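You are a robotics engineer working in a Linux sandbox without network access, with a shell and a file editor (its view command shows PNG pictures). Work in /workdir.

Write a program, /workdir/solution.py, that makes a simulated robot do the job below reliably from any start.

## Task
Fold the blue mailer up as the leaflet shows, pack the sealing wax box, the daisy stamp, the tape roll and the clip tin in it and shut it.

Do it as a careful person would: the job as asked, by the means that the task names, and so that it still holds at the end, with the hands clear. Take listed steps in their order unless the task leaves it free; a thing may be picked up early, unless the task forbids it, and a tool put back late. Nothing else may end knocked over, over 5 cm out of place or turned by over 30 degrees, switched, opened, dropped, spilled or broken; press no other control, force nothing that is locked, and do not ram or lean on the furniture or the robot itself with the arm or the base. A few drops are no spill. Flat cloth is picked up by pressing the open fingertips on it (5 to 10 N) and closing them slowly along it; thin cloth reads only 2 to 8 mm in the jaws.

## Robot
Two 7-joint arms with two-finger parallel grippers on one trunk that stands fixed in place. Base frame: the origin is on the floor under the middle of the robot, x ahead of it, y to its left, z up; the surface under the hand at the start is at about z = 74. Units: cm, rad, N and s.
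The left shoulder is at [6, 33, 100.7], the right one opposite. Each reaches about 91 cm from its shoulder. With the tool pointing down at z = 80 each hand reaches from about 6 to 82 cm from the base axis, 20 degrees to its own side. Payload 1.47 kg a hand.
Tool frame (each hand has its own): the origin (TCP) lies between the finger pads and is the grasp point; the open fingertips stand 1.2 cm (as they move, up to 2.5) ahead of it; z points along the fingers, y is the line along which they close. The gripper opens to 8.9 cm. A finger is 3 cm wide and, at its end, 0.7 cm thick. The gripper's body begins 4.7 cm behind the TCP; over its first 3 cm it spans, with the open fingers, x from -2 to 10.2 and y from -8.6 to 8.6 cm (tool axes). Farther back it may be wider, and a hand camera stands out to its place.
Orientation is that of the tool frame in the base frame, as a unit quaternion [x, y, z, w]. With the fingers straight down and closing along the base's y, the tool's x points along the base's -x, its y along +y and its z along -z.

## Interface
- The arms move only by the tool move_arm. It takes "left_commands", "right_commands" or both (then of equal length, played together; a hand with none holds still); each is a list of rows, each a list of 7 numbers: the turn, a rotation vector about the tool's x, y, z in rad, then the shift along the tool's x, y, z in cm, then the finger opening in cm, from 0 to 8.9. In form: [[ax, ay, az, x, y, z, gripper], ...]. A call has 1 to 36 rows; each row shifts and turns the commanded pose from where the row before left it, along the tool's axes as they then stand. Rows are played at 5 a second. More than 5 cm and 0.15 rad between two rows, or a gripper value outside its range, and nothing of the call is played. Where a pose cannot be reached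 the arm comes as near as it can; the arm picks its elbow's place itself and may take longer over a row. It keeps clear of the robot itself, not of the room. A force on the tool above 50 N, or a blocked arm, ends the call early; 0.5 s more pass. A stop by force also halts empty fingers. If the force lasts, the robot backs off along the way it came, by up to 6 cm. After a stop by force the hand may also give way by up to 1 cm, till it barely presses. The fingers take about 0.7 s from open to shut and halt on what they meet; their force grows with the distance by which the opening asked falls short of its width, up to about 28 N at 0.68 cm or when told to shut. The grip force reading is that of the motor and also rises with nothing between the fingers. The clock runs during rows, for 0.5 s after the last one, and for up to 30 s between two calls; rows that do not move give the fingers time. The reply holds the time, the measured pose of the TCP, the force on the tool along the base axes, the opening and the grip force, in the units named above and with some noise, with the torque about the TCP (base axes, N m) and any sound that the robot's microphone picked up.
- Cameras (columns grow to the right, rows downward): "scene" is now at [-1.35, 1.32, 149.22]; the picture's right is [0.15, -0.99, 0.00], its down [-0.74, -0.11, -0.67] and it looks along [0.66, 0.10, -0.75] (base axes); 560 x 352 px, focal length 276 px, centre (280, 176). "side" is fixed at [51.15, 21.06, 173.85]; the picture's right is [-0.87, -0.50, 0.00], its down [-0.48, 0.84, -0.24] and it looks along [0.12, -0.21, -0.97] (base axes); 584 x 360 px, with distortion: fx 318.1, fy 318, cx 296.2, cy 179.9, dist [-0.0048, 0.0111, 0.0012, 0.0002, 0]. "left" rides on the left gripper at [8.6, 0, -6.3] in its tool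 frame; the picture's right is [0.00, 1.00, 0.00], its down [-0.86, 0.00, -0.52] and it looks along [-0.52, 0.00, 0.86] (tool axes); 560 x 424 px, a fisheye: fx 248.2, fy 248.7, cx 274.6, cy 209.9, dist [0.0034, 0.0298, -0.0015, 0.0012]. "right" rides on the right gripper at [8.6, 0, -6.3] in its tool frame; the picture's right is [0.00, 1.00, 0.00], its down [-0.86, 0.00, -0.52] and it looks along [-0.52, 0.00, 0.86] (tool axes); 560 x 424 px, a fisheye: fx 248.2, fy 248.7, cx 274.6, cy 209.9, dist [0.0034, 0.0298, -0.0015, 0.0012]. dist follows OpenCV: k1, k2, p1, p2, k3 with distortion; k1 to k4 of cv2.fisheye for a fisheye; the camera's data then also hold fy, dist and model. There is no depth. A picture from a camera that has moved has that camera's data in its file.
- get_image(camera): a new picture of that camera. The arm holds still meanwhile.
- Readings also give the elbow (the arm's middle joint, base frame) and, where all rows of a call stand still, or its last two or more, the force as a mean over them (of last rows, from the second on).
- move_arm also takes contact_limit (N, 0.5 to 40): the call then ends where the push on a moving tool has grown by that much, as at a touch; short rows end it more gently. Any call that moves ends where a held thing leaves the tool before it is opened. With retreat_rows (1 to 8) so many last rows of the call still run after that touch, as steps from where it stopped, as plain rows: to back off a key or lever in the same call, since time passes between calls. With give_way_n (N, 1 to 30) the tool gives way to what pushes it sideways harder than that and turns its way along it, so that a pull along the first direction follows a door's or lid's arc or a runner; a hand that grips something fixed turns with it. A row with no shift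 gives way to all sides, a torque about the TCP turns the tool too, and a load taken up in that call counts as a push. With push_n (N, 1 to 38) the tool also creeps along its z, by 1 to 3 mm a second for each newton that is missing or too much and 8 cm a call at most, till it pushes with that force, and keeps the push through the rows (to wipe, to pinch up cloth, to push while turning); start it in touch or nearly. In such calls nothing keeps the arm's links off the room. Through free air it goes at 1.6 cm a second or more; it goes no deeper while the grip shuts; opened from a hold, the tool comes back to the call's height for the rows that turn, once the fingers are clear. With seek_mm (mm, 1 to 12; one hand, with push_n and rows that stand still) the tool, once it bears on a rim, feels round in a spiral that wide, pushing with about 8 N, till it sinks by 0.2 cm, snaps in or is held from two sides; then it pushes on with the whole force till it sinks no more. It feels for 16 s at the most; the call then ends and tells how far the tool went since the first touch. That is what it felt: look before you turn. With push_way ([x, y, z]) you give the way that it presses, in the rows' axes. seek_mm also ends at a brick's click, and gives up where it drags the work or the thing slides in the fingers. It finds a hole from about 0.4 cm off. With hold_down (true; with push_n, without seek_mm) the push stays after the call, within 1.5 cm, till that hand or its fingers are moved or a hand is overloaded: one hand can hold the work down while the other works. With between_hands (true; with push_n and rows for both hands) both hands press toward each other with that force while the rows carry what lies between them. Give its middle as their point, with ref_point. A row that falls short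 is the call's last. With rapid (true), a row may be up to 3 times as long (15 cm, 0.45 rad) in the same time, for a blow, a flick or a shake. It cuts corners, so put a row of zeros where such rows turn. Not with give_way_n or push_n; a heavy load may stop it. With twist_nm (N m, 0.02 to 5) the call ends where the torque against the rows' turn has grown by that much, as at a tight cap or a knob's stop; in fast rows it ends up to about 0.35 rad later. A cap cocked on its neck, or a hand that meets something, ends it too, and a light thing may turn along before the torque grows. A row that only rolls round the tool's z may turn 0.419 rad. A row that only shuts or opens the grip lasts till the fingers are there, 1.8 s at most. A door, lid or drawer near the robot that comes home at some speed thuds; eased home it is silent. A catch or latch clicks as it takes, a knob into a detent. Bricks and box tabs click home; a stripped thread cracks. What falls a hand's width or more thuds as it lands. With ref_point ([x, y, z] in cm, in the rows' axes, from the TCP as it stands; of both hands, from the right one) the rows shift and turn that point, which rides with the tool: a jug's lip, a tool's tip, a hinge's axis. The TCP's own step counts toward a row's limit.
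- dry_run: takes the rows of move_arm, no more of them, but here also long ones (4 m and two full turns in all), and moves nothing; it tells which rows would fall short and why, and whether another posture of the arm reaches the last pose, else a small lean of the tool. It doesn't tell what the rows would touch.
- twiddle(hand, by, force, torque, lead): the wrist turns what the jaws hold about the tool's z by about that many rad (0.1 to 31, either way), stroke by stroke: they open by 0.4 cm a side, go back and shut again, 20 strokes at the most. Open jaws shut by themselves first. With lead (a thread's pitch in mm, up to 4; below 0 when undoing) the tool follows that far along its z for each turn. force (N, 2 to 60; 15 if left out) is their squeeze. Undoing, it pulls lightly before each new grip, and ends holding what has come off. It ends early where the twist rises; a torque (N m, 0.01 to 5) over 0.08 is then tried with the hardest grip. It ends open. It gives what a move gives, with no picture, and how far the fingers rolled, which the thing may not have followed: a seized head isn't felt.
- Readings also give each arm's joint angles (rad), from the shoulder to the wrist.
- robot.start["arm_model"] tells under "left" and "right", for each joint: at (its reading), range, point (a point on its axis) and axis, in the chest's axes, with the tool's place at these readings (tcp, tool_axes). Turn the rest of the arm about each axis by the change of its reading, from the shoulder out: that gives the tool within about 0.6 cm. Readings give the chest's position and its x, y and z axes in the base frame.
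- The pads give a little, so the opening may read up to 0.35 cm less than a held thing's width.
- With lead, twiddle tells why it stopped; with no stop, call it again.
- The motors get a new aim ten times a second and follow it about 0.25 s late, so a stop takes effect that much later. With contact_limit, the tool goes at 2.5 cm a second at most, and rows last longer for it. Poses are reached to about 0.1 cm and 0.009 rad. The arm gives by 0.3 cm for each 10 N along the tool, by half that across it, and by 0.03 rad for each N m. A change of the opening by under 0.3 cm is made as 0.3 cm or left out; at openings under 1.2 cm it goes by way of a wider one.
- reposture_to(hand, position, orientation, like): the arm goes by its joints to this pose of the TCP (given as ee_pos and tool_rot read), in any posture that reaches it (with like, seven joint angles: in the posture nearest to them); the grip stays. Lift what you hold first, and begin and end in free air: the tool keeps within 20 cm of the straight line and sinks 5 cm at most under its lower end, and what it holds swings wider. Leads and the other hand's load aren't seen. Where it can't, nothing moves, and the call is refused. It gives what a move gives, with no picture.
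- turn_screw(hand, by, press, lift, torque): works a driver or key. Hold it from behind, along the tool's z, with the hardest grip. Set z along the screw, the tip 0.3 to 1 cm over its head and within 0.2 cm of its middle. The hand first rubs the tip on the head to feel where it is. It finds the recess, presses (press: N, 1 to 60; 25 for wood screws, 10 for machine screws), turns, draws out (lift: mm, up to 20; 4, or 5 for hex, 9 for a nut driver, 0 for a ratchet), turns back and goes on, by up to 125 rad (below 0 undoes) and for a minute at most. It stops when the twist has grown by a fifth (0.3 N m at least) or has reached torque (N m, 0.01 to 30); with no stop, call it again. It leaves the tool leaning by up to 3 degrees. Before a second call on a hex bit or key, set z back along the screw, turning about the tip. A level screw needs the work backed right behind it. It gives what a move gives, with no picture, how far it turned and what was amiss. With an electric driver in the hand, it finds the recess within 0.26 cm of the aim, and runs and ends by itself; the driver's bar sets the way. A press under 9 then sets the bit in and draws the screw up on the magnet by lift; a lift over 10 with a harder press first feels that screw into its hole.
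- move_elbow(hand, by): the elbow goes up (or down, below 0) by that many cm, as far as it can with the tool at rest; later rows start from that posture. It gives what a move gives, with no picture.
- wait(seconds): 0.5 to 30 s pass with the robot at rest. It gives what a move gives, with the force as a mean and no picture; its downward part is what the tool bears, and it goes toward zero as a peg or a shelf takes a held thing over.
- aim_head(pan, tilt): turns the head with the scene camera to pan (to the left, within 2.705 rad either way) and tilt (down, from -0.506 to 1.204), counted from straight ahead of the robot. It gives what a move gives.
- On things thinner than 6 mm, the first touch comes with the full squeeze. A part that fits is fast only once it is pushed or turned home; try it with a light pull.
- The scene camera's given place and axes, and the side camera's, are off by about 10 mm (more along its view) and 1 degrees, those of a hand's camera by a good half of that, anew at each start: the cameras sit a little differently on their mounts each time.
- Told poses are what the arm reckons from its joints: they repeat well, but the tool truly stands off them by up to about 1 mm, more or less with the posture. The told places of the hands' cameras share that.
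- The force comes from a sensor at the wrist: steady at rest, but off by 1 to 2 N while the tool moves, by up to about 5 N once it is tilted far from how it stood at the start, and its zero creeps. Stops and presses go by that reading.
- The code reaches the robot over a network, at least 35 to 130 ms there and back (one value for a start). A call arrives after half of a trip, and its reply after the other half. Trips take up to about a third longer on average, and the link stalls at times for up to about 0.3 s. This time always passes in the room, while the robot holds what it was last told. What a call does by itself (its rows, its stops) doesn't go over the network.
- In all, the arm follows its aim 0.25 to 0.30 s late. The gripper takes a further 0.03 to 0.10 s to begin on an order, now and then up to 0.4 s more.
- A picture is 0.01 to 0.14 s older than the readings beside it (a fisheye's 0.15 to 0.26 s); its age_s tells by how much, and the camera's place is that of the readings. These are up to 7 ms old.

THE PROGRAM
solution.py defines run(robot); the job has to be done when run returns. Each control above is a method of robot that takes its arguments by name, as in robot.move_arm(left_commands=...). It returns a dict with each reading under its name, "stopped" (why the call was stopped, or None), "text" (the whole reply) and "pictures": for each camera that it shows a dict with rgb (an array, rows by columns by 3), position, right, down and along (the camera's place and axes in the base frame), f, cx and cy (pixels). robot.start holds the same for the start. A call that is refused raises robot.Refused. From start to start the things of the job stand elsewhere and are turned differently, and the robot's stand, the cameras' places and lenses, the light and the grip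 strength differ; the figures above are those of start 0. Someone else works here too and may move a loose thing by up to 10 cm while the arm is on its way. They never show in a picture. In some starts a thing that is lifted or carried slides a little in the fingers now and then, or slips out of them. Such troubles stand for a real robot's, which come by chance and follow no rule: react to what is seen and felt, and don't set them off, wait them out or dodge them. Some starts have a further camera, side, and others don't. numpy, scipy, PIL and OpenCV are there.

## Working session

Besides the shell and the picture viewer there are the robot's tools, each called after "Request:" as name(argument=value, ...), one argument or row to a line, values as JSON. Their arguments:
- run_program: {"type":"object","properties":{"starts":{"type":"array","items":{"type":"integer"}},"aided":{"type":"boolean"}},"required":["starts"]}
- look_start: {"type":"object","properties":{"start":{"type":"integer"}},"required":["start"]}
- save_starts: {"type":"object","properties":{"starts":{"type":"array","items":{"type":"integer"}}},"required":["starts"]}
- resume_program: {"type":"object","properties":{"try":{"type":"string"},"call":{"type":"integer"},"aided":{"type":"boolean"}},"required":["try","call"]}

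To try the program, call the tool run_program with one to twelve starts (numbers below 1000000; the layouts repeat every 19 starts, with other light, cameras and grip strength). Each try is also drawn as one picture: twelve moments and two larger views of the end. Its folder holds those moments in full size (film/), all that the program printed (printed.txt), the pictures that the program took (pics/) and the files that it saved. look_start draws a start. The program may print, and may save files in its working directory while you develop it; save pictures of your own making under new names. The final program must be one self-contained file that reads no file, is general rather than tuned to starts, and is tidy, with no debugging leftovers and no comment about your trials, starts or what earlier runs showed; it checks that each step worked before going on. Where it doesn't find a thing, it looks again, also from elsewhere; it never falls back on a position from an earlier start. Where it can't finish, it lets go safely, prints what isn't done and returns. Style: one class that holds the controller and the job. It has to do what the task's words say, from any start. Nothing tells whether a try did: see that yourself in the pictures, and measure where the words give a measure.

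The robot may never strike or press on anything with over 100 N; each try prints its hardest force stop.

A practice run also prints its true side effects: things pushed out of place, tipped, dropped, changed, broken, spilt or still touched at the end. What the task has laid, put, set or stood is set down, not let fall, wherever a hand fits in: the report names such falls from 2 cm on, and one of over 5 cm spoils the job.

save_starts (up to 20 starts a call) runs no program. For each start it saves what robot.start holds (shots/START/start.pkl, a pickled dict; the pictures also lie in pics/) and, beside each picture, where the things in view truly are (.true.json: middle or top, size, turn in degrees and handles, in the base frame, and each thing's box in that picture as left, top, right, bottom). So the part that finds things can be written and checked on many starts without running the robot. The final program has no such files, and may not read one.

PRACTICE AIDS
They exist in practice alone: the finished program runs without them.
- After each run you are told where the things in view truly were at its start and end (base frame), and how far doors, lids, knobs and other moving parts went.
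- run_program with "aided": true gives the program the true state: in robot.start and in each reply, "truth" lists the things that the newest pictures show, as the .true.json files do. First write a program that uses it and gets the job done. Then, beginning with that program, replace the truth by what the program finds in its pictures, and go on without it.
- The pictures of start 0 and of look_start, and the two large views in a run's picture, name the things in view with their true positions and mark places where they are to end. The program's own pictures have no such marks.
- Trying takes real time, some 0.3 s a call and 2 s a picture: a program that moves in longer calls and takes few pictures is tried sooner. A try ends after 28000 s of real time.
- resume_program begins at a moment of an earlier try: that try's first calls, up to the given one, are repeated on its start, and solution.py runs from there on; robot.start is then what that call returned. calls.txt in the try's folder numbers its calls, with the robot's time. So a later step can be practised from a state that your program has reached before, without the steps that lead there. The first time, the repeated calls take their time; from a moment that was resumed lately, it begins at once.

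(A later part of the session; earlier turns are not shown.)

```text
truly, parts that move: blue mailer left front ear turns from 90 (shut) to 0 (open) degrees: -0 at the start, -67 to 166.5 on the way, 89.5 at the end; blue mailer front wall turns from 90 (shut) to 0 (open) degrees: 0 at the start, -1.2 to 159.8 on the way, 89.4 at the end; blue mailer left outer wall turns from 90 (shut) to 0 (open) degrees: -0 at the start, -0 to 90.4 on the way, 89.6 at the end; blue mailer left wall top turns from 90 (shut) to 0 (open) degrees: 0 at the start, 0 to 102.7 on the way, 88.2 at the end; blue mailer right front ear turns from 90 (shut) to 0 (open) degrees: -0 at the start, -67 to 160.6 on the way, 89.5 at the end; blue mailer left inner wall turns from 90 (shut) to 0 (open) degrees: 0 at the start, -0.1 to 98.5 on the way, 91.8 at the end; blue mailer right outer wall turns from 90 (shut) to 0 (open) degrees: -0 at the start, -0.3 to 90.5 on the way, 89.6 at the end; blue mailer left back ear turns from 90 (shut) to 0 (open) degrees: 0 at the start, -31.1 to 160.7 on the way, 89.5 at the end
The mailer is folded, packed and shut.

start 29: the program ran to its end; ended at 703 s after 366 calls; force stops 0; side effects: none; picture: runs/058_start29/film.png
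truly, at the start (base frame, cm): blue mailer middle [63.9, 24.8, 74.1], turned -93.0 degrees; sealing wax box middle [68.3, -6.1, 75.4], turned -4.0 degrees; blue mailer inside top [64.3, 24.8, 74.2], turned -93.0 degrees; daisy stamp middle [57.8, -14.1, 75.5], turned -97.0 degrees; tape roll middle [57.8, -6.1, 75.4], turned -90.0 degrees; clip tin middle [68.8, -14.1, 75.4], turned -75.0 degrees; blue mailer front wall middle [55.5, 25.3, 74.1], turned to 0.0 degrees (shut 90.0, open 0.0); blue mailer right front ear middle [55.0, 14.0, 74.1], turned to -0.0 degrees (shut 90.0, open 0.0); gift tray middle [63.8, -10.1, 74.6], turned -90.0 degrees; blue mailer right outer wall middle [63.3, 12.9, 74.1], turned to -0.0 degrees (shut 90.0, open 0.0); blue mailer left front ear middle [56.3, 36.6, 74.1], turned to -0.0 degrees (shut 90.0, open 0.0); blue mailer right wall top middle [63.1, 9.8, 74.1], turned to 0.0 degrees (shut 90.0, open 0.0); blue mailer right inner wall middle [62.9, 6.8, 74.1], turned to 0.0 degrees (shut 90.0, open 0.0); blue mailer left outer wall middle [64.6, 36.8, 74.1], turned to -0.0 degrees (shut 90.0, open 0.0); blue mailer right back ear middle [71.6, 13.1, 74.1], turned to 0.0 degrees (shut 90.0, open 0.0); blue mailer back wall middle [72.4, 24.4, 74.1], turned to -0.0 degrees (shut 90.0, open 0.0)
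truly, at the end (base frame, cm): blue mailer middle [57.2, 17.2, 74.1], turned -90.0 degrees; sealing wax box middle [57.6, 12.4, 75.2], turned 4.0 degrees; blue mailer inside top [57.6, 17.2, 74.2], turned -90.0 degrees; daisy stamp middle [55.5, 16.6, 75.3], turned 0.0 degrees; tape roll middle [55.4, 21.5, 75.2], turned -90.0 degrees; clip tin middle [59.6, 19.4, 75.2], turned -75.0 degrees; blue mailer left wall top middle [57.1, 26.0, 79.8], turned to 88.3 degrees (shut 90.0, open 0.0); blue mailer right wall top middle [57.2, 8.3, 79.8], turned to 95.0 degrees (shut 90.0, open 0.0); blue mailer left front ear middle [54.0, 26.0, 76.8], turned to 89.5 degrees (shut 90.0, open 0.0); blue mailer left lid wing middle [57.1, 25.2, 77.5], turned to 95.4 degrees (shut 90.0, open 0.0); blue mailer right front ear middle [54.0, 8.3, 76.8], turned to 89.5 degrees (shut 90.0, open 0.0); blue mailer right lid wing middle [57.1, 9.1, 77.5], turned to 94.4 degrees (shut 90.0, open 0.0); blue mailer left outer wall middle [57.1, 26.3, 77.0], turned to 89.6 degrees (shut 90.0, open 0.0); blue mailer right outer wall middle [57.2, 8.1, 77.0], turned to 89.6 degrees (shut 90.0, open 0.0); blue mailer left inner wall middle [57.1, 25.8, 77.0], turned to 91.8 degrees (shut 90.0, open 0.0); blue mailer right inner wall middle [57.2, 8.5, 77.0], turned to 85.1 degrees (shut 90.0, open 0.0)
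truly, parts that move: blue mailer front wall turns from 90 (shut) to 0 (open) degrees: 0 at the start, 0 to 159.9 on the way, 89.4 at the end; blue mailer right front ear turns from 90 (shut) to 0 (open) degrees: -0 at the start, -66.4 to 161.2 on the way, 89.5 at the end; blue mailer right outer wall turns from 90 (shut) to 0 (open) degrees: -0 at the start, -0 to 90.4 on the way, 89.6 at the end; blue mailer left front ear turns from 90 (shut) to 0 (open) degrees: -0 at the start, -66.4 to 165.7 on the way, 89.5 at the end; blue mailer right wall top turns from 90 (shut) to 0 (open) degrees: 0 at the start, 0 to 102.3 on the way, 95 at the end; blue mailer right inner wall turns from 90 (shut) to 0 (open) degrees: 0 at the start, 0 to 105.6 on the way, 85.1 at the end; blue mailer left outer wall turns from 90 (shut) to 0 (open) degrees: -0 at the start, -0 to 90.4 on the way, 89.6 at the end; blue mailer right back ear turns from 90 (shut) to 0 (open) degrees: 0 at the start, -55.1 to 156.7 on the way, 89.5 at the end
The mailer is folded, packed and shut.

start 31: the program ran to its end; ended at 333 s after 156 calls; force stops 0; side effects: none; picture: runs/058_start31/film.png
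truly, at the start (base frame, cm): blue mailer middle [59.0, 17.5, 74.1], turned -72.0 degrees; sealing wax box middle [56.3, -18.9, 75.4], turned 168.0 degrees; blue mailer inside top [59.4, 17.7, 74.2], turned -72.0 degrees; daisy stamp middle [67.8, -12.3, 75.5], turned 75.0 degrees; tape roll middle [66.7, -20.3, 75.4], turned 82.0 degrees; clip tin middle [56.9, -10.9, 75.4], turned 97.0 degrees; blue mailer front wall middle [51.0, 14.9, 74.1], turned to 0.0 degrees (shut 90.0, open 0.0); blue mailer left front ear middle [47.6, 25.7, 74.1], turned to -0.0 degrees (shut 90.0, open 0.0); blue mailer right front ear middle [54.6, 4.2, 74.1], turned to -0.0 degrees (shut 90.0, open 0.0); blue mailer left outer wall middle [55.3, 28.9, 74.1], turned to -0.0 degrees (shut 90.0, open 0.0); gift tray middle [61.3, -15.5, 74.6], turned 82.0 degrees; blue mailer left wall top middle [54.3, 31.8, 74.1], turned to 0.0 degrees (shut 90.0, open 0.0); blue mailer right outer wall middle [62.7, 6.2, 74.1], turned to -0.0 degrees (shut 90.0, open 0.0); blue mailer left inner wall middle [53.4, 34.7, 74.1], turned to 0.0 degrees (shut 90.0, open 0.0); blue mailer right wall top middle [63.7, 3.3, 74.1], turned to 0.0 degrees (shut 90.0, open 0.0); blue mailer back wall middle [67.0, 20.2, 74.1], turned to -0.0 degrees (shut 90.0, open 0.0)
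truly, at the end (base frame, cm): blue mailer middle [48.6, 22.4, 74.1], turned -101.0 degrees; sealing wax box middle [56.3, -18.9, 75.4], turned 168.0 degrees; blue mailer inside top [49.0, 22.3, 74.2], turned -101.0 degrees; daisy stamp middle [67.8, -12.3, 75.5], turned 75.0 degrees; tape roll middle [66.7, -20.3, 75.4], turned 82.0 degrees; clip tin middle [56.9, -10.9, 75.4], turned 97.0 degrees; blue mailer tuck flap middle [57.5, 20.7, 93.0], turned to 1.4 degrees (shut 90.0, open 0.0); blue mailer left lid wing middle [57.8, 31.2, 85.3], turned to 0.0 degrees (shut 90.0, open 0.0); blue mailer lid middle [55.8, 21.0, 85.1], turned to -7.6 degrees (shut 90.0, open 0.0); blue mailer right lid wing middle [53.8, 10.9, 85.3], turned to 1.2 degrees (shut 90.0, open 0.0); blue mailer right inner wall middle [46.8, 12.8, 79.8], turned to 60.7 degrees (shut 90.0, open 0.0); blue mailer right wall top middle [46.3, 10.1, 78.8], turned to 52.0 degrees (shut 90.0, open 0.0); blue mailer right back ear middle [50.3, 13.0, 77.0], turned to 87.3 degrees (shut 90.0, open 0.0); blue mailer back wall middle [54.4, 21.3, 76.9], turned to 84.9 degrees (shut 90.0, open 0.0); blue mailer right front ear middle [43.9, 14.3, 76.7], turned to 89.4 degrees (shut 90.0, open 0.0); blue mailer left back ear middle [57.6, 31.9, 76.7], turned to -29.7 degrees (shut 90.0, open 0.0)
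truly, parts that move: blue mailer front wall turns from 90 (shut) to 0 (open) degrees: 0 at the start, 0 to 160.1 on the way, 91.1 at the end; blue mailer left front ear turns from 90 (shut) to 0 (open) degrees: -0 at the start, -68.2 to -0 on the way, -36.3 at the end; blue mailer right front ear turns from 90 (shut) to 0 (open) degrees: -0 at the start, -68.2 to 162.7 on the way, 89.4 at the end; blue mailer left outer wall turns from 90 (shut) to 0 (open) degrees: -0 at the start, -0 to 0.6 on the way, 0.3 at the end; blue mailer left wall top turns from 90 (shut) to 0 (open) degrees: 0 at the start, 0 to 0.2 on the way, 0.1 at the end; blue mailer right outer wall turns from 90 (shut) to 0 (open) degrees: -0 at the start, -0 to 90.4 on the way, 88.3 at the end; blue mailer left inner wall turns from 90 (shut) to 0 (open) degrees: 0 at the start, 0 to 0 on the way, -0 at the end; blue mailer right wall top turns from 90 (shut) to 0 (open) degrees: 0 at the start, 0 to 102.5 on the way, 52 at the end
Stopped: the right wall did not click home. Not done: the right side, the left ears, the left side, packing, the lid's wings, creasing the lid, the tuck flap, shutting the lid.

start 36: the program ran to its end; ended at 721 s after 364 calls; force stops 0; side effects: none; picture: runs/058_start36/film.png
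truly, at the start (base frame, cm): blue mailer middle [60.5, 23.2, 74.1], turned -60.0 degrees; sealing wax box middle [66.9, -16.2, 75.4], turned -82.0 degrees; blue mailer inside top [60.9, 23.4, 74.2], turned -60.0 degrees; daisy stamp middle [56.9, -7.6, 75.5], turned -175.0 degrees; tape roll middle [64.8, -5.9, 75.4], turned -168.0 degrees; clip tin middle [59.2, -18.3, 75.4], turned -153.0 degrees; gift tray middle [62.1, -12.6, 74.6], turned -168.0 degrees; blue mailer left front ear middle [47.6, 28.8, 74.1], turned to -0.0 degrees (shut 90.0, open 0.0); blue mailer front wall middle [53.2, 19.0, 74.1], turned to 0.0 degrees (shut 90.0, open 0.0); yellow t-shirt middle [87.9, -27.3, 77.2], its own corners (two of the hem, then the upper outer ends) [[87.5, -19.4, 74.1], [88.3, -26.6, 74.1], [78.1, -32.3, 74.1], [95.6, -21.9, 74.1]], the middle of its top edge [85.7, -35.7, 74.5], 20% lying open; blue mailer left outer wall middle [54.5, 33.5, 74.1], turned to -0.0 degrees (shut 90.0, open 0.0); blue mailer left wall top middle [52.9, 36.2, 74.1], turned to 0.0 degrees (shut 90.0, open 0.0); blue mailer left inner wall middle [51.4, 38.8, 74.1], turned to 0.0 degrees (shut 90.0, open 0.0); blue mailer right front ear middle [59.1, 9.3, 74.1], turned to -0.0 degrees (shut 90.0, open 0.0); blue mailer right inner wall middle [69.6, 7.6, 74.1], turned to 0.0 degrees (shut 90.0, open 0.0); blue mailer right outer wall middle [66.5, 12.9, 74.1], turned to -0.0 degrees (shut 90.0, open 0.0)
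truly, at the end (base frame, cm): blue mailer middle [56.8, 15.1, 74.1], turned -90.0 degrees; sealing wax box middle [57.1, 10.5, 75.2], turned 0.0 degrees; blue mailer inside top [57.2, 15.1, 74.2], turned -90.0 degrees; daisy stamp middle [54.9, 14.7, 75.3], turned -180.0 degrees; tape roll middle [55.0, 19.5, 75.2], turned 143.0 degrees; clip tin middle [58.9, 17.4, 75.2], turned -154.0 degrees; blue mailer right wall top middle [56.7, 6.3, 79.8], turned to 89.4 degrees (shut 90.0, open 0.0); blue mailer left wall top middle [56.8, 24.0, 79.8], turned to 88.4 degrees (shut 90.0, open 0.0); blue mailer right lid wing middle [56.7, 7.0, 77.5], turned to 94.1 degrees (shut 90.0, open 0.0); blue mailer right front ear middle [53.6, 6.3, 76.8], turned to 89.5 degrees (shut 90.0, open 0.0); blue mailer right outer wall middle [56.7, 6.0, 77.0], turned to 89.6 degrees (shut 90.0, open 0.0); blue mailer left lid wing middle [56.7, 23.3, 77.5], turned to 93.7 degrees (shut 90.0, open 0.0); blue mailer left front ear middle [53.6, 24.0, 76.8], turned to 89.5 degrees (shut 90.0, open 0.0); blue mailer left outer wall middle [56.8, 24.2, 77.0], turned to 89.6 degrees (shut 90.0, open 0.0); blue mailer right inner wall middle [56.7, 6.5, 77.0], turned to 90.7 degrees (shut 90.0, open 0.0); blue mailer left inner wall middle [56.8, 23.8, 77.0], turned to 91.7 degrees (shut 90.0, open 0.0)
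truly, parts that move: blue mailer left front ear turns from 90 (shut) to 0 (open) degrees: -0 at the start, -69.1 to 167 on the way, 89.5 at the end; blue mailer front wall turns from 90 (shut) to 0 (open) degrees: 0 at the start, 0 to 160.6 on the way, 89.4 at the end; blue mailer left outer wall turns from 90 (shut) to 0 (open) degrees: -0 at the start, -0 to 90.4 on the way, 89.6 at the end; blue mailer left wall top turns from 90 (shut) to 0 (open) degrees: 0 at the start, 0 to 102.8 on the way, 88.4 at the end; blue mailer left inner wall turns from 90 (shut) to 0 (open) degrees: 0 at the start, 0 to 104.8 on the way, 91.7 at the end; blue mailer right front ear turns from 90 (shut) to 0 (open) degrees: -0 at the start, -69.1 to 165.9 on the way, 89.5 at the end; blue mailer right inner wall turns from 90 (shut) to 0 (open) degrees: 0 at the start, 0 to 106.2 on the way, 90.7 at the end; blue mailer right outer wall turns from 90 (shut) to 0 (open) degrees: -0 at the start, -0 to 90.5 on the way, 89.6 at the end
The mailer is folded, packed and shut.

start 34: the program ran to its end; ended at 236 s after 122 calls; force stops 1, the hardest at 50 N; side effects: none; picture: runs/058_start34/film.png
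truly, at the start (base frame, cm): blue mailer middle [62.1, 28.7, 74.1], turned -80.0 degrees; sealing wax box middle [77.6, -8.6, 75.4], turned -24.0 degrees; blue mailer inside top [62.5, 28.8, 74.2], turned -80.0 degrees; daisy stamp middle [64.9, -12.5, 75.5], turned -117.0 degrees; tape roll middle [67.7, -5.0, 75.4], turned -110.0 degrees; clip tin middle [75.3, -16.3, 75.4], turned -95.0 degrees; blue mailer front wall middle [53.8, 27.2, 74.1], turned to 0.0 degrees (shut 90.0, open 0.0); blue mailer right front ear middle [56.0, 16.1, 74.1], turned to -0.0 degrees (shut 90.0, open 0.0); blue mailer left front ear middle [51.9, 38.4, 74.1], turned to -0.0 degrees (shut 90.0, open 0.0); blue mailer right outer wall middle [64.3, 17.0, 74.1], turned to -0.0 degrees (shut 90.0, open 0.0); gift tray middle [72.0, -10.8, 74.6], turned -110.0 degrees; blue mailer right wall top middle [64.8, 14.0, 74.1], turned to 0.0 degrees (shut 90.0, open 0.0); blue mailer right inner wall middle [65.4, 11.0, 74.1], turned to 0.0 degrees (shut 90.0, open 0.0); blue mailer left outer wall middle [59.9, 40.5, 74.1], turned to -0.0 degrees (shut 90.0, open 0.0)
truly, at the end (base frame, cm): blue mailer middle [55.7, 27.4, 74.1], turned -91.0 degrees; sealing wax box middle [77.6, -8.6, 75.4], turned -24.0 degrees; blue mailer inside top [56.1, 27.4, 74.2], turned -91.0 degrees; daisy stamp middle [64.9, -12.5, 75.5], turned -117.0 degrees; tape roll middle [67.7, -5.0, 75.4], turned -110.0 degrees; clip tin middle [75.3, -16.3, 75.4], turned -95.0 degrees; blue mailer left lid wing middle [64.7, 37.7, 84.8], turned to 0.0 degrees (shut 90.0, open 0.0); blue mailer tuck flap middle [68.1, 27.3, 91.9], turned to -0.0 degrees (shut 90.0, open 0.0); blue mailer lid middle [64.5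, 27.3, 84.7], turned to -17.9 degrees (shut 90.0, open 0.0); blue mailer back wall middle [61.7, 27.4, 76.9], turned to 81.7 degrees (shut 90.0, open 0.0); blue mailer left back ear middle [63.0, 38.3, 76.6], turned to -29.3 degrees (shut 90.0, open 0.0); blue mailer front wall middle [50.2, 27.5, 76.9], turned to 91.8 degrees (shut 90.0, open 0.0); blue mailer left front ear middle [49.2, 38.5, 76.8], turned to -28.2 degrees (shut 90.0, open 0.0); blue mailer right lid wing middle [64.4, 16.9, 84.8], turned to 1.4 degrees (shut 90.0, open 0.0); blue mailer left outer wall middle [55.8, 39.4, 74.1], turned to 0.2 degrees (shut 90.0, open 0.0); blue mailer left wall top middle [55.9, 42.5, 74.1], turned to 0.2 degrees (shut 90.0, open 0.0)
truly, parts that move: blue mailer front wall turns from 90 (shut) to 0 (open) degrees: 0 at the start, 0 to 156.4 on the way, 91.8 at the end; blue mailer right front ear turns from 90 (shut) to 0 (open) degrees: -0 at the start, -55.1 to -0 on the way, -28.2 at the end; blue mailer left front ear turns from 90 (shut) to 0 (open) degrees: -0 at the start, -55.1 to -0 on the way, -28.2 at the end; blue mailer right outer wall turns from 90 (shut) to 0 (open) degrees: -0 at the start, -0 to 0.5 on the way, 0.1 at the end; blue mailer right wall top turns from 90 (shut) to 0 (open) degrees: 0 at the start, 0 to 0.1 on the way, 0.1 at the end; blue mailer right inner wall turns from 90 (shut) to 0 (open) degrees: 0 at the start, 0 to 0 on the way, -0 at the end; blue mailer left outer wall turns from 90 (shut) to 0 (open) degrees: -0 at the start, -0 to 0.5 on the way, 0.2 at the end; blue mailer left inner wall turns from 90 (shut) to 0 (open) degrees: 0 at the start, 0 to 0 on the way, -0 at the end
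Stopped: the right arm found no way to its next place. Not done: the right ears, squaring the walls, the right side, the left ears, the left side, packing, the lid's wings, creasing the lid, the tuck flap, shutting the lid.

start 37: the program ran to its end; ended at 710 s after 370 calls; force stops 0; side effects: none; picture: runs/058_start37/film.png
truly, at the start (base frame, cm): blue mailer middle [62.0, 23.6, 74.1], turned -93.0 degrees; sealing wax box middle [58.8, -11.4, 75.4], turned 163.0 degrees; blue mailer inside top [62.4, 23.6, 74.2], turned -93.0 degrees; daisy stamp middle [70.8, -6.0, 75.5], turned 70.0 degrees; tape roll middle [69.1, -13.8, 75.4], turned 77.0 degrees; clip tin middle [60.1, -3.5, 75.4], turned 92.0 degrees; blue mailer front wall middle [53.6, 24.0, 74.1], turned to 0.0 degrees (shut 90.0, open 0.0); blue mailer left front ear middle [54.3, 35.3, 74.1], turned to -0.0 degrees (shut 90.0, open 0.0); blue mailer right front ear middle [53.2, 12.7, 74.1], turned to -0.0 degrees (shut 90.0, open 0.0); blue mailer left outer wall middle [62.6, 35.5, 74.1], turned to -0.0 degrees (shut 90.0, open 0.0); blue mailer left wall top middle [62.7, 38.6, 74.1], turned to 0.0 degrees (shut 90.0, open 0.0); blue mailer left inner wall middle [62.8, 41.7, 74.1], turned to 0.0 degrees (shut 90.0, open 0.0); blue mailer right outer wall middle [61.5, 11.7, 74.1], turned to -0.0 degrees (shut 90.0, open 0.0); gift tray middle [64.1, -8.5, 74.6], turned 77.0 degrees; blue mailer right wall top middle [61.3, 8.6, 74.1], turned to 0.0 degrees (shut 90.0, open 0.0); blue mailer back wall middle [70.5, 23.2, 74.1], turned to -0.0 degrees (shut 90.0, open 0.0)
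truly, at the end (base frame, cm): blue mailer middle [57.1, 18.8, 74.1], turned -91.0 degrees; sealing wax box middle [57.4, 14.1, 75.2], turned 179.0 degrees; blue mailer inside top [57.5, 18.8, 74.2], turned -91.0 degrees; daisy stamp middle [55.3, 18.4, 75.3], turned -1.0 degrees; tape roll middle [55.8, 23.0, 75.2], turned 72.0 degrees; clip tin middle [59.7, 20.9, 75.2], turned 135.0 degrees; blue mailer right wall top middle [56.9, 9.9, 79.8], turned to 87.5 degrees (shut 90.0, open 0.0); blue mailer left wall top middle [57.3, 27.6, 79.8], turned to 88.3 degrees (shut 90.0, open 0.0); blue mailer right lid wing middle [56.8, 10.7, 77.5], turned to 94.9 degrees (shut 90.0, open 0.0); blue mailer left front ear middle [54.1, 27.7, 76.8], turned to 89.5 degrees (shut 90.0, open 0.0); blue mailer right front ear middle [53.7, 10.0, 76.8], turned to 89.5 degrees (shut 90.0, open 0.0); blue mailer left lid wing middle [57.2, 26.9, 77.5], turned to 93.6 degrees (shut 90.0, open 0.0); blue mailer right outer wall middle [56.8, 9.7, 77.0], turned to 89.6 degrees (shut 90.0, open 0.0); blue mailer left outer wall middle [57.3, 27.9, 77.0], turned to 89.6 degrees (shut 90.0, open 0.0); blue mailer right inner wall middle [56.9, 10.1, 77.0], turned to 92.7 degrees (shut 90.0, open 0.0); blue mailer left inner wall middle [57.3, 27.4, 77.0], turned to 91.8 degrees (shut 90.0, open 0.0)
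truly, parts that move: blue mailer front wall turns from 90 (shut) to 0 (open) degrees: 0 at the start, 0 to 161.2 on the way, 89.4 at the end; blue mailer left front ear turns from 90 (shut) to 0 (open) degrees: -0 at the start, -70.9 to 165.6 on the way, 89.5 at the end; blue mailer right front ear turns from 90 (shut) to 0 (open) degrees: -0 at the start, -70.9 to 163.2 on the way, 89.5 at the end; blue mailer left outer wall turns from 90 (shut) to 0 (open) degrees: -0 at the start, -0 to 89.7 on the way, 89.6 at the end; blue mailer left wall top turns from 90 (shut) to 0 (open) degrees: 0 at the start, 0 to 100.6 on the way, 88.3 at the end; blue mailer left inner wall turns from 90 (shut) to 0 (open) degrees: 0 at the start, 0 to 104.4 on the way, 91.8 at the end; blue mailer right outer wall turns from 90 (shut) to 0 (open) degrees: -0 at the start, -0 to 90.4 on the way, 89.6 at the end; blue mailer right wall top turns from 90 (shut) to 0 (open) degrees: 0 at the start, 0 to 101.9 on the way, 87.5 at the end
The mailer is folded, packed and shut.

start 33: the program ran to its end; ended at 706 s after 357 calls; force stops 0; side effects: none; picture: runs/058_start33/film.png
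truly, at the start (base frame, cm): blue mailer middle [63.0, 30.3, 74.1], turned -101.0 degrees; sealing wax box middle [75.1, -4.2, 75.4], turned -14.0 degrees; blue mailer inside top [63.4, 30.2, 74.2], turned -101.0 degrees; daisy stamp middle [63.4, -10.3, 75.5], turned -107.0 degrees; tape roll middle [64.8, -2.4, 75.4], turned -100.0 degrees; clip tin middle [74.3, -12.2, 75.4], turned -85.0 degrees; blue mailer right front ear middle [52.7, 20.8, 74.1], turned to -0.0 degrees (shut 90.0, open 0.0); blue mailer front wall middle [54.8, 32.0, 74.1], turned to 0.0 degrees (shut 90.0, open 0.0); blue mailer right outer wall middle [60.7, 18.6, 74.1], turned to -0.0 degrees (shut 90.0, open 0.0); blue mailer right wall top middle [60.1, 15.6, 74.1], turned to 0.0 degrees (shut 90.0, open 0.0); blue mailer right inner wall middle [59.5, 12.6, 74.1], turned to 0.0 degrees (shut 90.0, open 0.0); blue mailer left front ear middle [57.1, 43.0, 74.1], turned to -0.0 degrees (shut 90.0, open 0.0); blue mailer right back ear middle [68.9, 17.6, 74.1], turned to 0.0 degrees (shut 90.0, open 0.0); blue mailer back wall middle [71.3, 28.6, 74.1], turned to -0.0 degrees (shut 90.0, open 0.0); blue mailer left outer wall middle [65.4, 42.0, 74.1], turned to -0.0 degrees (shut 90.0, open 0.0)
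truly, at the end (base frame, cm): blue mailer middle [56.9, 20.1, 74.1], turned -90.0 degrees; sealing wax box middle [58.0, 15.4, 75.2], turned 2.0 degrees; blue mailer inside top [57.3, 20.1, 74.2], turned -90.0 degrees; daisy stamp middle [55.2, 19.7, 75.3], turned 0.0 degrees; tape roll middle [55.1, 24.3, 75.2], turned -102.0 degrees; clip tin middle [59.6, 22.3, 75.2], turned -85.0 degrees; blue mailer left wall top middle [56.9, 29.0, 79.8], turned to 88.0 degrees (shut 90.0, open 0.0); blue mailer right wall top middle [56.9, 11.2, 79.8], turned to 87.5 degrees (shut 90.0, open 0.0); blue mailer left front ear middle [53.8, 29.0, 76.8], turned to 89.5 degrees (shut 90.0, open 0.0); blue mailer left lid wing middle [56.9, 28.2, 77.5], turned to 95.4 degrees (shut 90.0, open 0.0); blue mailer right lid wing middle [56.8, 12.1, 77.5], turned to 95.3 degrees (shut 90.0, open 0.0); blue mailer right front ear middle [53.7, 11.3, 76.8], turned to 89.5 degrees (shut 90.0, open 0.0); blue mailer left outer wall middle [56.9, 29.2, 77.0], turned to 89.6 degrees (shut 90.0, open 0.0); blue mailer right outer wall middle [56.9, 11.0, 77.0], turned to 89.6 degrees (shut 90.0, open 0.0); blue mailer left inner wall middle [56.9, 28.7, 77.0], turned to 92.1 degrees (shut 90.0, open 0.0); blue mailer right inner wall middle [56.9, 11.5, 77.0], turned to 92.6 degrees (shut 90.0, open 0.0)
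truly, parts that move: blue mailer right front ear turns from 90 (shut) to 0 (open) degrees: -0 at the start, -56.4 to 160.6 on the way, 89.5 at the end; blue mailer front wall turns from 90 (shut) to 0 (open) degrees: 0 at the start, 0 to 157.1 on the way, 89.6 at the end; blue mailer right outer wall turns from 90 (shut) to 0 (open) degrees: -0 at the start, -0 to 90.4 on the way, 89.6 at the end; blue mailer right wall top turns from 90 (shut) to 0 (open) degrees: 0 at the start, 0 to 103.1 on the way, 87.5 at the end; blue mailer right inner wall turns from 90 (shut) to 0 (open) degrees: 0 at the start, 0 to 106.9 on the way, 92.6 at the end; blue mailer left front ear turns from 90 (shut) to 0 (open) degrees: -0 at the start, -56.4 to 164 on the way, 89.5 at the end; blue mailer right back ear turns from 90 (shut) to 0 (open) degrees: 0 at the start, -54.4 to 156.6 on the way, 89.5 at the end; blue mailer back wall turns from 90 (shut) to 0 (open) degrees: -0 at the start, -0.1 to 157.2 on the way, 90.7 at the end
The mailer is folded, packed and shut.

start 38: the program ran to its end; ended at 692 s after 360 calls; force stops 0; side effects: none; picture: runs/058_start38/film.png
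truly, at the start (base frame, cm): blue mailer middle [58.6, 23.9, 74.1], turned -88.0 degrees; sealing wax box middle [76.2, -18.1, 75.4], turned -88.0 degrees; blue mailer inside top [59.0, 23.9, 74.2], turned -88.0 degrees; daisy stamp middle [67.2, -8.5, 75.5], turned 179.0 degrees; tape roll middle [75.1, -7.7, 75.4], turned -174.0 degrees; clip tin middle [68.3, -19.5, 75.4], turned -159.0 degrees; blue mailer right front ear middle [50.8, 12.2, 74.1], turned to -0.0 degrees (shut 90.0, open 0.0); blue mailer front wall middle [50.1, 23.5, 74.1], turned to 0.0 degrees (shut 90.0, open 0.0); blue mailer right outer wall middle [59.1, 11.9, 74.1], turned to -0.0 degrees (shut 90.0, open 0.0); blue mailer right wall top middle [59.2, 8.8, 74.1], turned to 0.0 degrees (shut 90.0, open 0.0); blue mailer right inner wall middle [59.3, 5.8, 74.1], turned to 0.0 degrees (shut 90.0, open 0.0); blue mailer left front ear middle [49.8, 34.8, 74.1], turned to -0.0 degrees (shut 90.0, open 0.0); blue mailer right back ear middle [67.3, 12.9, 74.1], turned to 0.0 degrees (shut 90.0, open 0.0); blue mailer left outer wall middle [58.0, 35.8, 74.1], turned to -0.0 degrees (shut 90.0, open 0.0); blue mailer back wall middle [67.0, 24.2, 74.1], turned to -0.0 degrees (shut 90.0, open 0.0); blue mailer left wall top middle [57.9, 38.9, 74.1], turned to 0.0 degrees (shut 90.0, open 0.0)
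truly, at the end (base frame, cm): blue mailer middle [57.0, 14.9, 74.1], turned -90.0 degrees; sealing wax box middle [57.5, 10.4, 75.2], turned -177.0 degrees; blue mailer inside top [57.4, 14.9, 74.2], turned -90.0 degrees; daisy stamp middle [55.4, 14.3, 75.3], turned -179.0 degrees; tape roll middle [55.1, 19.2, 75.2], turned -176.0 degrees; clip tin middle [59.5, 17.2, 75.2], turned -157.0 degrees; blue mailer left wall top middle [57.0, 23.8, 79.8], turned to 88.3 degrees (shut 90.0, open 0.0); blue mailer right wall top middle [57.1, 6.0, 79.8], turned to 89.5 degrees (shut 90.0, open 0.0); blue mailer left lid wing middle [56.9, 23.0, 77.5], turned to 94.4 degrees (shut 90.0, open 0.0); blue mailer left front ear middle [53.8, 23.8, 76.8], turned to 89.5 degrees (shut 90.0, open 0.0); blue mailer left outer wall middle [57.0, 24.0, 77.0], turned to 89.6 degrees (shut 90.0, open 0.0); blue mailer right front ear middle [53.9, 6.0, 76.8], turned to 89.5 degrees (shut 90.0, open 0.0); blue mailer right lid wing middle [57.0, 6.8, 77.5], turned to 94.7 degrees (shut 90.0, open 0.0); blue mailer left inner wall middle [57.0, 23.5, 77.0], turned to 91.8 degrees (shut 90.0, open 0.0); blue mailer right outer wall middle [57.1, 5.8, 77.0], turned to 89.6 degrees (shut 90.0, open 0.0); blue mailer right inner wall middle [57.1, 6.3, 77.0], turned to 90.7 degrees (shut 90.0, open 0.0)
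truly, parts that move: blue mailer right front ear turns from 90 (shut) to 0 (open) degrees: -0 at the start, -71.3 to 160.5 on the way, 89.5 at the end; blue mailer front wall turns from 90 (shut) to 0 (open) degrees: 0 at the start, 0 to 160.8 on the way, 89.4 at the end; blue mailer right outer wall turns from 90 (shut) to 0 (open) degrees: -0 at the start, -0 to 90.4 on the way, 89.6 at the end; blue mailer right wall top turns from 90 (shut) to 0 (open) degrees: 0 at the start, 0 to 102.6 on the way, 89.5 at the end; blue mailer right inner wall turns from 90 (shut) to 0 (open) degrees: 0 at the start, 0 to 105.6 on the way, 90.7 at the end; blue mailer left front ear turns from 90 (shut) to 0 (open) degrees: -0 at the start, -71.3 to 165.7 on the way, 89.5 at the end; blue mailer right back ear turns from 90 (shut) to 0 (open) degrees: 0 at the start, -54.5 to 157.8 on the way, 89.5 at the end; blue mailer left outer wall turns from 90 (shut) to 0 (open) degrees: -0 at the start, -0 to 90.1 on the way, 89.6 at the end
The mailer is folded, packed and shut.

start 73: the program ran to its end; ended at 700 s after 349 calls; force stops 0; side effects: none; picture: runs/058_start73/film.png
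truly, at the start (base frame, cm): blue mailer middle [59.2, 17.2, 74.1], turned -72.0 degrees; sealing wax box middle [71.5, -11.9, 75.4], turned 0.0 degrees; blue mailer inside top [59.6, 17.3, 74.2], turned -72.0 degrees; daisy stamp middle [61.7, -20.7, 75.5], turned -93.0 degrees; tape roll middle [61.1, -12.8, 75.4], turned -86.0 degrees; clip tin middle [72.7, -19.9, 75.4], turned -71.0 degrees; blue mailer left outer wall middle [55.4, 28.5, 74.1], turned to -0.0 degrees (shut 90.0, open 0.0); blue mailer left wall top middle [54.4, 31.4, 74.1], turned to 0.0 degrees (shut 90.0, open 0.0); blue mailer left back ear middle [63.5, 30.5, 74.1], turned to 0.0 degrees (shut 90.0, open 0.0); blue mailer left inner wall middle [53.5, 34.3, 74.1], turned to 0.0 degrees (shut 90.0, open 0.0); blue mailer left front ear middle [47.8, 25.3, 74.1], turned to -0.0 degrees (shut 90.0, open 0.0); blue mailer back wall middle [67.2, 19.8, 74.1], turned to -0.0 degrees (shut 90.0, open 0.0); blue mailer front wall middle [51.2, 14.5, 74.1], turned to 0.0 degrees (shut 90.0, open 0.0); blue mailer left lid wing middle [72.0, 32.4, 74.1], turned to 0.0 degrees (shut 90.0, open 0.0); blue mailer lid middle [75.1, 22.5, 74.1], turned to -0.0 degrees (shut 90.0, open 0.0); blue mailer right outer wall middle [63.0, 5.8, 74.1], turned to -0.0 degrees (shut 90.0, open 0.0)
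truly, at the end (base frame, cm): blue mailer middle [56.4, 15.5, 74.1], turned -93.0 degrees; sealing wax box middle [56.5, 10.7, 75.2], turned 1.0 degrees; blue mailer inside top [56.8, 15.5, 74.2], turned -93.0 degrees; daisy stamp middle [54.6, 14.8, 75.3], turned -2.0 degrees; tape roll middle [54.8, 19.7, 75.2], turned -88.0 degrees; clip tin middle [59.0, 17.5, 75.2], turned -74.0 degrees; blue mailer left wall top middle [56.9, 24.4, 79.8], turned to 88.3 degrees (shut 90.0, open 0.0); blue mailer right wall top middle [55.9, 6.7, 79.8], turned to 88.6 degrees (shut 90.0, open 0.0); blue mailer left front ear middle [53.7, 24.5, 76.8], turned to 89.5 degrees (shut 90.0, open 0.0); blue mailer left lid wing middle [56.8, 23.5, 77.5], turned to 95.6 degrees (shut 90.0, open 0.0); blue mailer right lid wing middle [55.9, 7.4, 77.5], turned to 94.4 degrees (shut 90.0, open 0.0); blue mailer left outer wall middle [56.9, 24.6, 77.0], turned to 89.6 degrees (shut 90.0, open 0.0); blue mailer right outer wall middle [55.9, 6.4, 77.0], turned to 89.6 degrees (shut 90.0, open 0.0); blue mailer right front ear middle [52.8, 6.8, 76.8], turned to 89.5 degrees (shut 90.0, open 0.0); blue mailer left inner wall middle [56.9, 24.1, 77.0], turned to 91.7 degrees (shut 90.0, open 0.0); blue mailer right inner wall middle [55.9, 6.9, 77.0], turned to 91.6 degrees (shut 90.0, open 0.0)
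truly, parts that move: blue mailer left outer wall turns from 90 (shut) to 0 (open) degrees: -0 at the start, -0 to 90.4 on the way, 89.6 at the end; blue mailer left wall top turns from 90 (shut) to 0 (open) degrees: 0 at the start, 0 to 103 on the way, 88.3 at the end; blue mailer left back ear turns from 90 (shut) to 0 (open) degrees: 0 at the start, -29.4 to 156.9 on the way, 89.5 at the end; blue mailer left inner wall turns from 90 (shut) to 0 (open) degrees: 0 at the start, -0.1 to 97.4 on the way, 91.7 at the end; blue mailer left front ear turns from 90 (shut) to 0 (open) degrees: -0 at the start, -67.4 to 169.6 on the way, 89.5 at the end; blue mailer back wall turns from 90 (shut) to 0 (open) degrees: -0 at the start, -0 to 157.5 on the way, 91.1 at the end; blue mailer front wall turns from 90 (shut) to 0 (open) degrees: 0 at the start, 0 to 159.8 on the way, 89.3 at the end; blue mailer left lid wing turns from 90 (shut) to 0 (open) degrees: 0 at the start, -0.9 to 163.8 on the way, 95.6 at the end
The mailer is folded, packed and shut.

start 66: the program ran to its end; ended at 714 s after 361 calls; force stops 0; side effects: none; picture: runs/058_start66/film.png
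truly, at the start (base frame, cm): blue mailer middle [61.1, 18.6, 74.1], turned -93.0 degrees; sealing wax box middle [70.1, -20.5, 75.4], turned -77.0 degrees; blue mailer inside top [61.5, 18.6, 74.2], turned -93.0 degrees; daisy stamp middle [59.4, -12.8, 75.5], turned -170.0 degrees; tape roll middle [67.0, -10.4, 75.4], turned -163.0 degrees; clip tin middle [62.6, -23.3, 75.4], turned -148.0 degrees; gift tray middle [65.0, -17.3, 74.6], turned -163.0 degrees; blue mailer front wall middle [52.7, 19.1, 74.1], turned to 0.0 degrees (shut 90.0, open 0.0); blue mailer right inner wall middle [60.0, 0.6, 74.1], turned to 0.0 degrees (shut 90.0, open 0.0); blue mailer left front ear middle [53.5, 30.4, 74.1], turned to -0.0 degrees (shut 90.0, open 0.0); blue mailer right front ear middle [52.2, 7.8, 74.1], turned to -0.0 degrees (shut 90.0, open 0.0); blue mailer right wall top middle [60.2, 3.6, 74.1], turned to 0.0 degrees (shut 90.0, open 0.0); blue mailer right outer wall middle [60.4, 6.7, 74.1], turned to -0.0 degrees (shut 90.0, open 0.0); blue mailer left outer wall middle [61.8, 30.6, 74.1], turned to -0.0 degrees (shut 90.0, open 0.0); blue mailer left wall top middle [62.0, 33.6, 74.1], turned to 0.0 degrees (shut 90.0, open 0.0); blue mailer left inner wall middle [62.2, 36.7, 74.1], turned to 0.0 degrees (shut 90.0, open 0.0)
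truly, at the end (base frame, cm): blue mailer middle [56.7, 14.9, 74.1], turned -90.0 degrees; sealing wax box middle [57.5, 10.4, 75.2], turned 1.0 degrees; blue mailer inside top [57.1, 14.9, 74.2], turned -90.0 degrees; daisy stamp middle [54.8, 14.3, 75.3], turned -179.0 degrees; tape roll middle [55.2, 19.0, 75.2], turned -163.0 degrees; clip tin middle [59.1, 17.2, 75.2], turned -148.0 degrees; blue mailer left wall top middle [56.7, 23.8, 79.8], turned to 87.9 degrees (shut 90.0, open 0.0); blue mailer right wall top middle [56.7, 6.0, 79.8], turned to 90.9 degrees (shut 90.0, open 0.0); blue mailer left lid wing middle [56.6, 22.9, 77.5], turned to 95.7 degrees (shut 90.0, open 0.0); blue mailer left front ear middle [53.5, 23.8, 76.8], turned to 89.5 degrees (shut 90.0, open 0.0); blue mailer left outer wall middle [56.7, 24.0, 77.0], turned to 89.6 degrees (shut 90.0, open 0.0); blue mailer right lid wing middle [56.7, 6.8, 77.5], turned to 94.7 degrees (shut 90.0, open 0.0); blue mailer right front ear middle [53.6, 6.0, 76.8], turned to 89.5 degrees (shut 90.0, open 0.0); blue mailer right outer wall middle [56.7, 5.8, 77.0], turned to 89.6 degrees (shut 90.0, open 0.0); blue mailer left inner wall middle [56.7, 23.5, 77.0], turned to 92.0 degrees (shut 90.0, open 0.0); blue mailer right inner wall middle [56.7, 6.3, 77.0], turned to 89.2 degrees (shut 90.0, open 0.0)
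truly, parts that move: blue mailer front wall turns from 90 (shut) to 0 (open) degrees: 0 at the start, 0 to 159.9 on the way, 89.4 at the end; blue mailer right inner wall turns from 90 (shut) to 0 (open) degrees: 0 at the start, 0 to 106.7 on the way, 89.2 at the end; blue mailer left front ear turns from 90 (shut) to 0 (open) degrees: -0 at the start, -67.6 to 165.7 on the way, 89.5 at the end; blue mailer right front ear turns from 90 (shut) to 0 (open) degrees: -0 at the start, -67.6 to 160.9 on the way, 89.5 at the end; blue mailer right wall top turns from 90 (shut) to 0 (open) degrees: 0 at the start, 0 to 102.4 on the way, 90.9 at the end; blue mailer right outer wall turns from 90 (shut) to 0 (open) degrees: -0 at the start, -0 to 90.4 on the way, 89.6 at the end; blue mailer left outer wall turns from 90 (shut) to 0 (open) degrees: -0 at the start, -0 to 90.4 on the way, 89.6 at the end; blue mailer left wall top turns from 90 (shut) to 0 (open) degrees: 0 at the start, 0 to 102.7 on the way, 87.9 at the end
The mailer is folded, packed and shut.
```

```bash
cd /workdir && echo 31; sed -n '/^== make_square/,$p' runs/058_start31/log.txt | cut -c1-215 | sed 's/; the commanded pose.*//' | head -42; echo 34; sed -n '/^== make_front/,$p' runs/058_start34/log.txt | cut -c1-215 | uniq | head -50
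```

```text
31
== make_square after call 119
#120 square_walls ready r [0.2 0.7 0.5 1.3 0.5 0.5 0.3] off 0.0 cost [0.0 0.0 0.0 0.0 0.0 0.0 0.0 0.3 0.3] 
#121 square_walls: R[17.5 -4.7 17.7] F[0.9 1.0 -0.5] | [-0.0 -0.1 0.0] y1 t0 
#122 square_walls: R[6.9 -4.8 18.7] F[1.4 0.6 0.1] | [-0.0 -0.1 0.0] y1 t0 back 90, tuck flap 4, lid 2
#123 square_walls: R[17.4 -4.9 27.2] F[0.4 0.7 -0.4] | [-0.0 -0.1 0.0] y1 t0 lid -7
#125 square_walls ready r [1.1 0.2 -0.1 2.2 -1.0 0.4 1.6] off 0.0 cost [0.0 0.0 0.0 0.0 0.0 0.0 0.0 0.3 0.3] 
#126 square_walls: R[-8.2 -4.5 3.4] F[0.9 0.5 0.5] | [-0.0 -0.1 0.0] y1 t0 
#127 square_walls: R[-6.9 -4.5 3.5] F[-1.5 -0.0 0.2] | [-0.0 -0.1 0.0] y1 t0 front 92
#128 square_walls: R[-12.3 -9.6 11.1] F[1.1 0.6 0.0] | [-0.0 -0.1 0.0] y1 t0 
#132 locate [51.6 21.6 -5.3] err [0.0 0.1 -0.3] [0.91] back:85/90 lid:3/-7 front:95/92 t=272
== make_right_side after call 132
#133 ready_for_side ready r [2.2 0.6 -1.2 2.3 -0.0 0.3 1.2] off 0.0 cost [0.1 0.0 1.2 0.0 0.6 0.0 0.0 0.4 0.2] 
#134 raise_right_side: R[-8.2 -13.2 -3.1] F[1.0 0.2 0.8] | [-0.0 -0.1 0.0] y0 t0 
#135 raise_right_side: R[-5.7 -13.1 -3.0] F[1.1 0.4 0.3] | [-0.0 -0.1 0.0] y0 t0 
#136 raise_right_side: R[-5.1 -9.9 3.1] F[1.3 -0.5 -0.2] | [0.2 -0.1 0.0] y2 t0 Router 89
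#137 raise_right_side: R[-1.9 -9.6 9.3] F[0.5 0.2 -0.9] | [0.2 -0.1 0.0] y2 t0 Rinner 2, Rwall top 3
#138 roll_over: R[-0.2 -8.1 2.2] F[0.1 1.5 0.4] g2.63 | [0.2 -0.1 0.0] y2 t0 Rwall top 102, Rinner 52, Rback ear 92
#139 roll_over: R[-0.1 -8.8 3.0] F[1.1 0.8 -0.1] g1.29 | [0.1 -0.1 0.0] y2 t0 Rwall top 82, Rinner 89, Rfront ear 90, Rback ear 90
   !! stopped in row 4 (right hand): the held thing left the tool
#140 roll_over: L[0.2 3.2 0.6] F[-1.3 0.9 17.8] R[-0.1 -8.8 3.0] F[2.8 -0.6 2.0] g1.29 | [0.2 -0.1 0.0] y2 t0 
#141 roll_over: R[2.4 -8.8 2.9] F[-2.0 -0.8 2.9] g0.87 | [0.3 -0.2 0.0] y2 t0 Rwall top 72, Rinner 105, Rfront ear 91
#142 roll_over: R[2.7 -8.8 2.2] F[-1.4 -2.9 13.4] g0.87 | [0.3 -0.2 0.0] y2 t0 
#143 roll_over: R[2.5 -8.8 2.9] F[1.3 0.7 0.9] g1.32 | [0.3 -0.2 0.0] y2 t0 Rwall top 74, Rinner 102, Rfront ear 90
#144 roll_over: R[2.5 -8.8 2.9] F[1.8 -0.5 0.7] g0.84 | [0.3 -0.2 0.0] y2 t0 Rwall top 72, Rinner 106
#145 roll_over: R[2.7 -8.8 2.2] F[-2.6 -9.0 17.5] g0.87 | [0.3 -0.2 0.0] y2 t0 back 89
#146 roll_over: R[2.4 -8.7 2.8] F[1.0 1.0 0.6] g1.29 | [0.3 -0.2 0.0] y2 t0 Rwall top 75, Rinner 98
#147 roll_over: R[2.5 -8.8 2.9] F[-0.6 -2.3 1.7] g0.84 | [0.3 -0.2 0.0] y2 t0 Rwall top 72, Rinner 106, Rback ear 91, Rfront ear 91
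#148 roll_over: R[2.7 -8.8 2.2] F[-2.7 -8.1 19.7] g0.87 | [0.3 -0.2 0.0] y2 t0 
#149 roll_over: R[2.5 -8.8 2.9] F[1.6 1.5 0.4] g1.29 | [0.3 -0.2 0.0] y2 t0 Rwall top 75, Rinner 98, Rback ear 90, Rfront ear 90
STOP Traceback (most recent call last): |   File "solution.py", line 1277, in run |     step() |     ~~~~^^ |   File "solution.py", line 1394, in go |     log(f'== {name} after call {self.n}'); step() |             
#149 STOP: L[0.2 3.3 0.6] F[-0.6 0.9 16.8] R[2.5 -8.8 2.9] F[1.6 1.5 0.4] g1.29 | [0.3 -0.2 0.0] y2 t0 
#153 let_go: L[0.2 3.2 0.7] F[0.7 -0.2 2.8] g1.48 | [0.2 -0.2 0.0] y2 t0 Rwall top 78, Rinner 95, back 85
#154 let_go: L[-0.1 5.6 18.1] F[-0.3 0.1 0.3] g1.48 | [0.3 -0.3 0.0] y2 t0 tuck flap 1
#155 let_go: R[2.5 -8.8 2.9] F[1.4 0.8 0.8] g2.8 | [0.3 -0.9 0.0] y1 t0 Rinner 80, Rwall top 73
#156 let_go: R[-2.4 -8.8 19.6] F[1.4 0.4 0.6] g2.77 | [-3.1 0.5 0.0] y-6 t0 Rinner 61, Rwall top 52, Rback ear 87
END {'left lid wing': 0.0, 'lid': -7.6, 'right lid wing': 1.2, 'tuck': 1.4} 333.4
34
== make_front after call 90
#91 make_front ready l [-0.0 0.1 -0.1 2.0 0.4 1.1 1.2] off 0.1 cost [0.0 0.0 0.0 0.0 0.0 0.0 0.0 0.1 0.1] 
#92 make_front: L[2.6 3.8 1.3] F[0.2 -0.5 0.2] | [0.1 -0.0 0.1] y-0 t0 back 82, Lback ear -31
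#93 pin_floor: L[2.6 3.8 0.6] F[2.0 -0.2 12.4] | [0.2 -0.0 0.1] y-1 t0 Lback ear -29
#94 fold_front ready r [0.8 0.5 0.2 2.0 -1.4 0.4 1.7] off 0.0 cost [0.0 0.0 0.0 0.0 0.0 0.0 0.0 0.4 0.4] 
#95 fold_front: R[-3.2 -4.6 1.9] F[-1.3 -0.0 3.5] | [0.5 0.1 0.1] y-0 t0 front 144, Rfront ear -15, Lfront ear -15
   !! stopped in row 31 (left hand): the force on the tool passed its limit at 50 N (the readings are from after the stop); the commanded pose is now the measured one []
#96 fold_front: L[2.6 3.8 0.6] F[1.0 0.5 13.9] R[-2.9 -4.7 1.3] F[-8.0 -5.3 14.7] | [0.5 0.1 0.1] y-0 t0 Rfront ear -41, front 154, Lfront ear -41
#97 wait:  | [0.5 0.1 0.1] y-0 t0 Rfront ear -55, front 156, Lfront ear -55
#98 fold_front: R[-12.3 -9.9 10.9] F[-0.7 -0.3 0.0] | [0.5 0.1 0.1] y-0 t0 front 92, Lfront ear -28, Rfront ear -28
#102 locate [56.5 27.3 -2.2] err [-0.1 0.0 -0.2] [0.95] front:94/92 t=213
#103 make_front: L[1.7 3.7 1.1] F[0.2 -0.1 -0.2] | [-0.2 -0.1 0.1] y0 t0 
#104 pin_floor: L[0.0 3.2 0.6] F[-0.1 -0.8 15.5] | [-0.2 -0.1 0.1] y0 t0 
#107 locate [56.3 27.2 -2.0] err [-0.0 0.0 -0.0] [0.97]  t=217
== make_right_ears after call 107
REFUSED reposture_to it found no way there; nothing moved
STOP     ~~~~^^^^^^^^^^^^ |   File "solution.py", line 813, in fold_ear |     self.ready(hand, near + over + back) |     ~~~~~~~~~~^^^^^^^^^^^^^^^^^^^^^^^^^^ |   File "solution.py", line 316, in ready |     self.rep
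#107 STOP: L[0.3 3.2 0.6] F[0.0 -0.8 15.4] R[-3.3 -27.4 30.6] F[-0.1 -0.3 0.0] | [0.0 -0.0 0.1] y0 t0 
#111 let_go: L[0.3 3.2 0.6] F[1.0 0.2 2.3] g1.48 | [-0.3 -0.0 0.1] y1 t0 
#112 let_go: L[-0.1 5.7 18.0] F[0.2 0.0 -0.2] g1.48 | [-0.6 0.1 0.1] y1 t0 
#113 let_go: R[-3.3 -27.3 30.5] F[0.0 -0.2 0.0] g1.48 | [-0.6 0.1 0.1] y1 t0 
#114 let_go: R[-3.4 -27.4 42.1] F[-0.3 -0.2 -0.1] g1.48 | [-0.6 0.1 0.1] y1 t0 
   !! right hand out of reach, approached as far as the arm can: row 21 (row 21: the arm is stretched; short by 0.7 cm and 0.0 rad) ['[0.1 0.2 -0.2 1.9 0.4 1.2 1.2]', '[0.6 0.7 0.0 0.3 -0.0 2.1 1.4]']
END {'left lid wing': 0.0, 'lid': -17.9, 'right lid wing': 1.4, 'tuck': -0.0} 235.8
```

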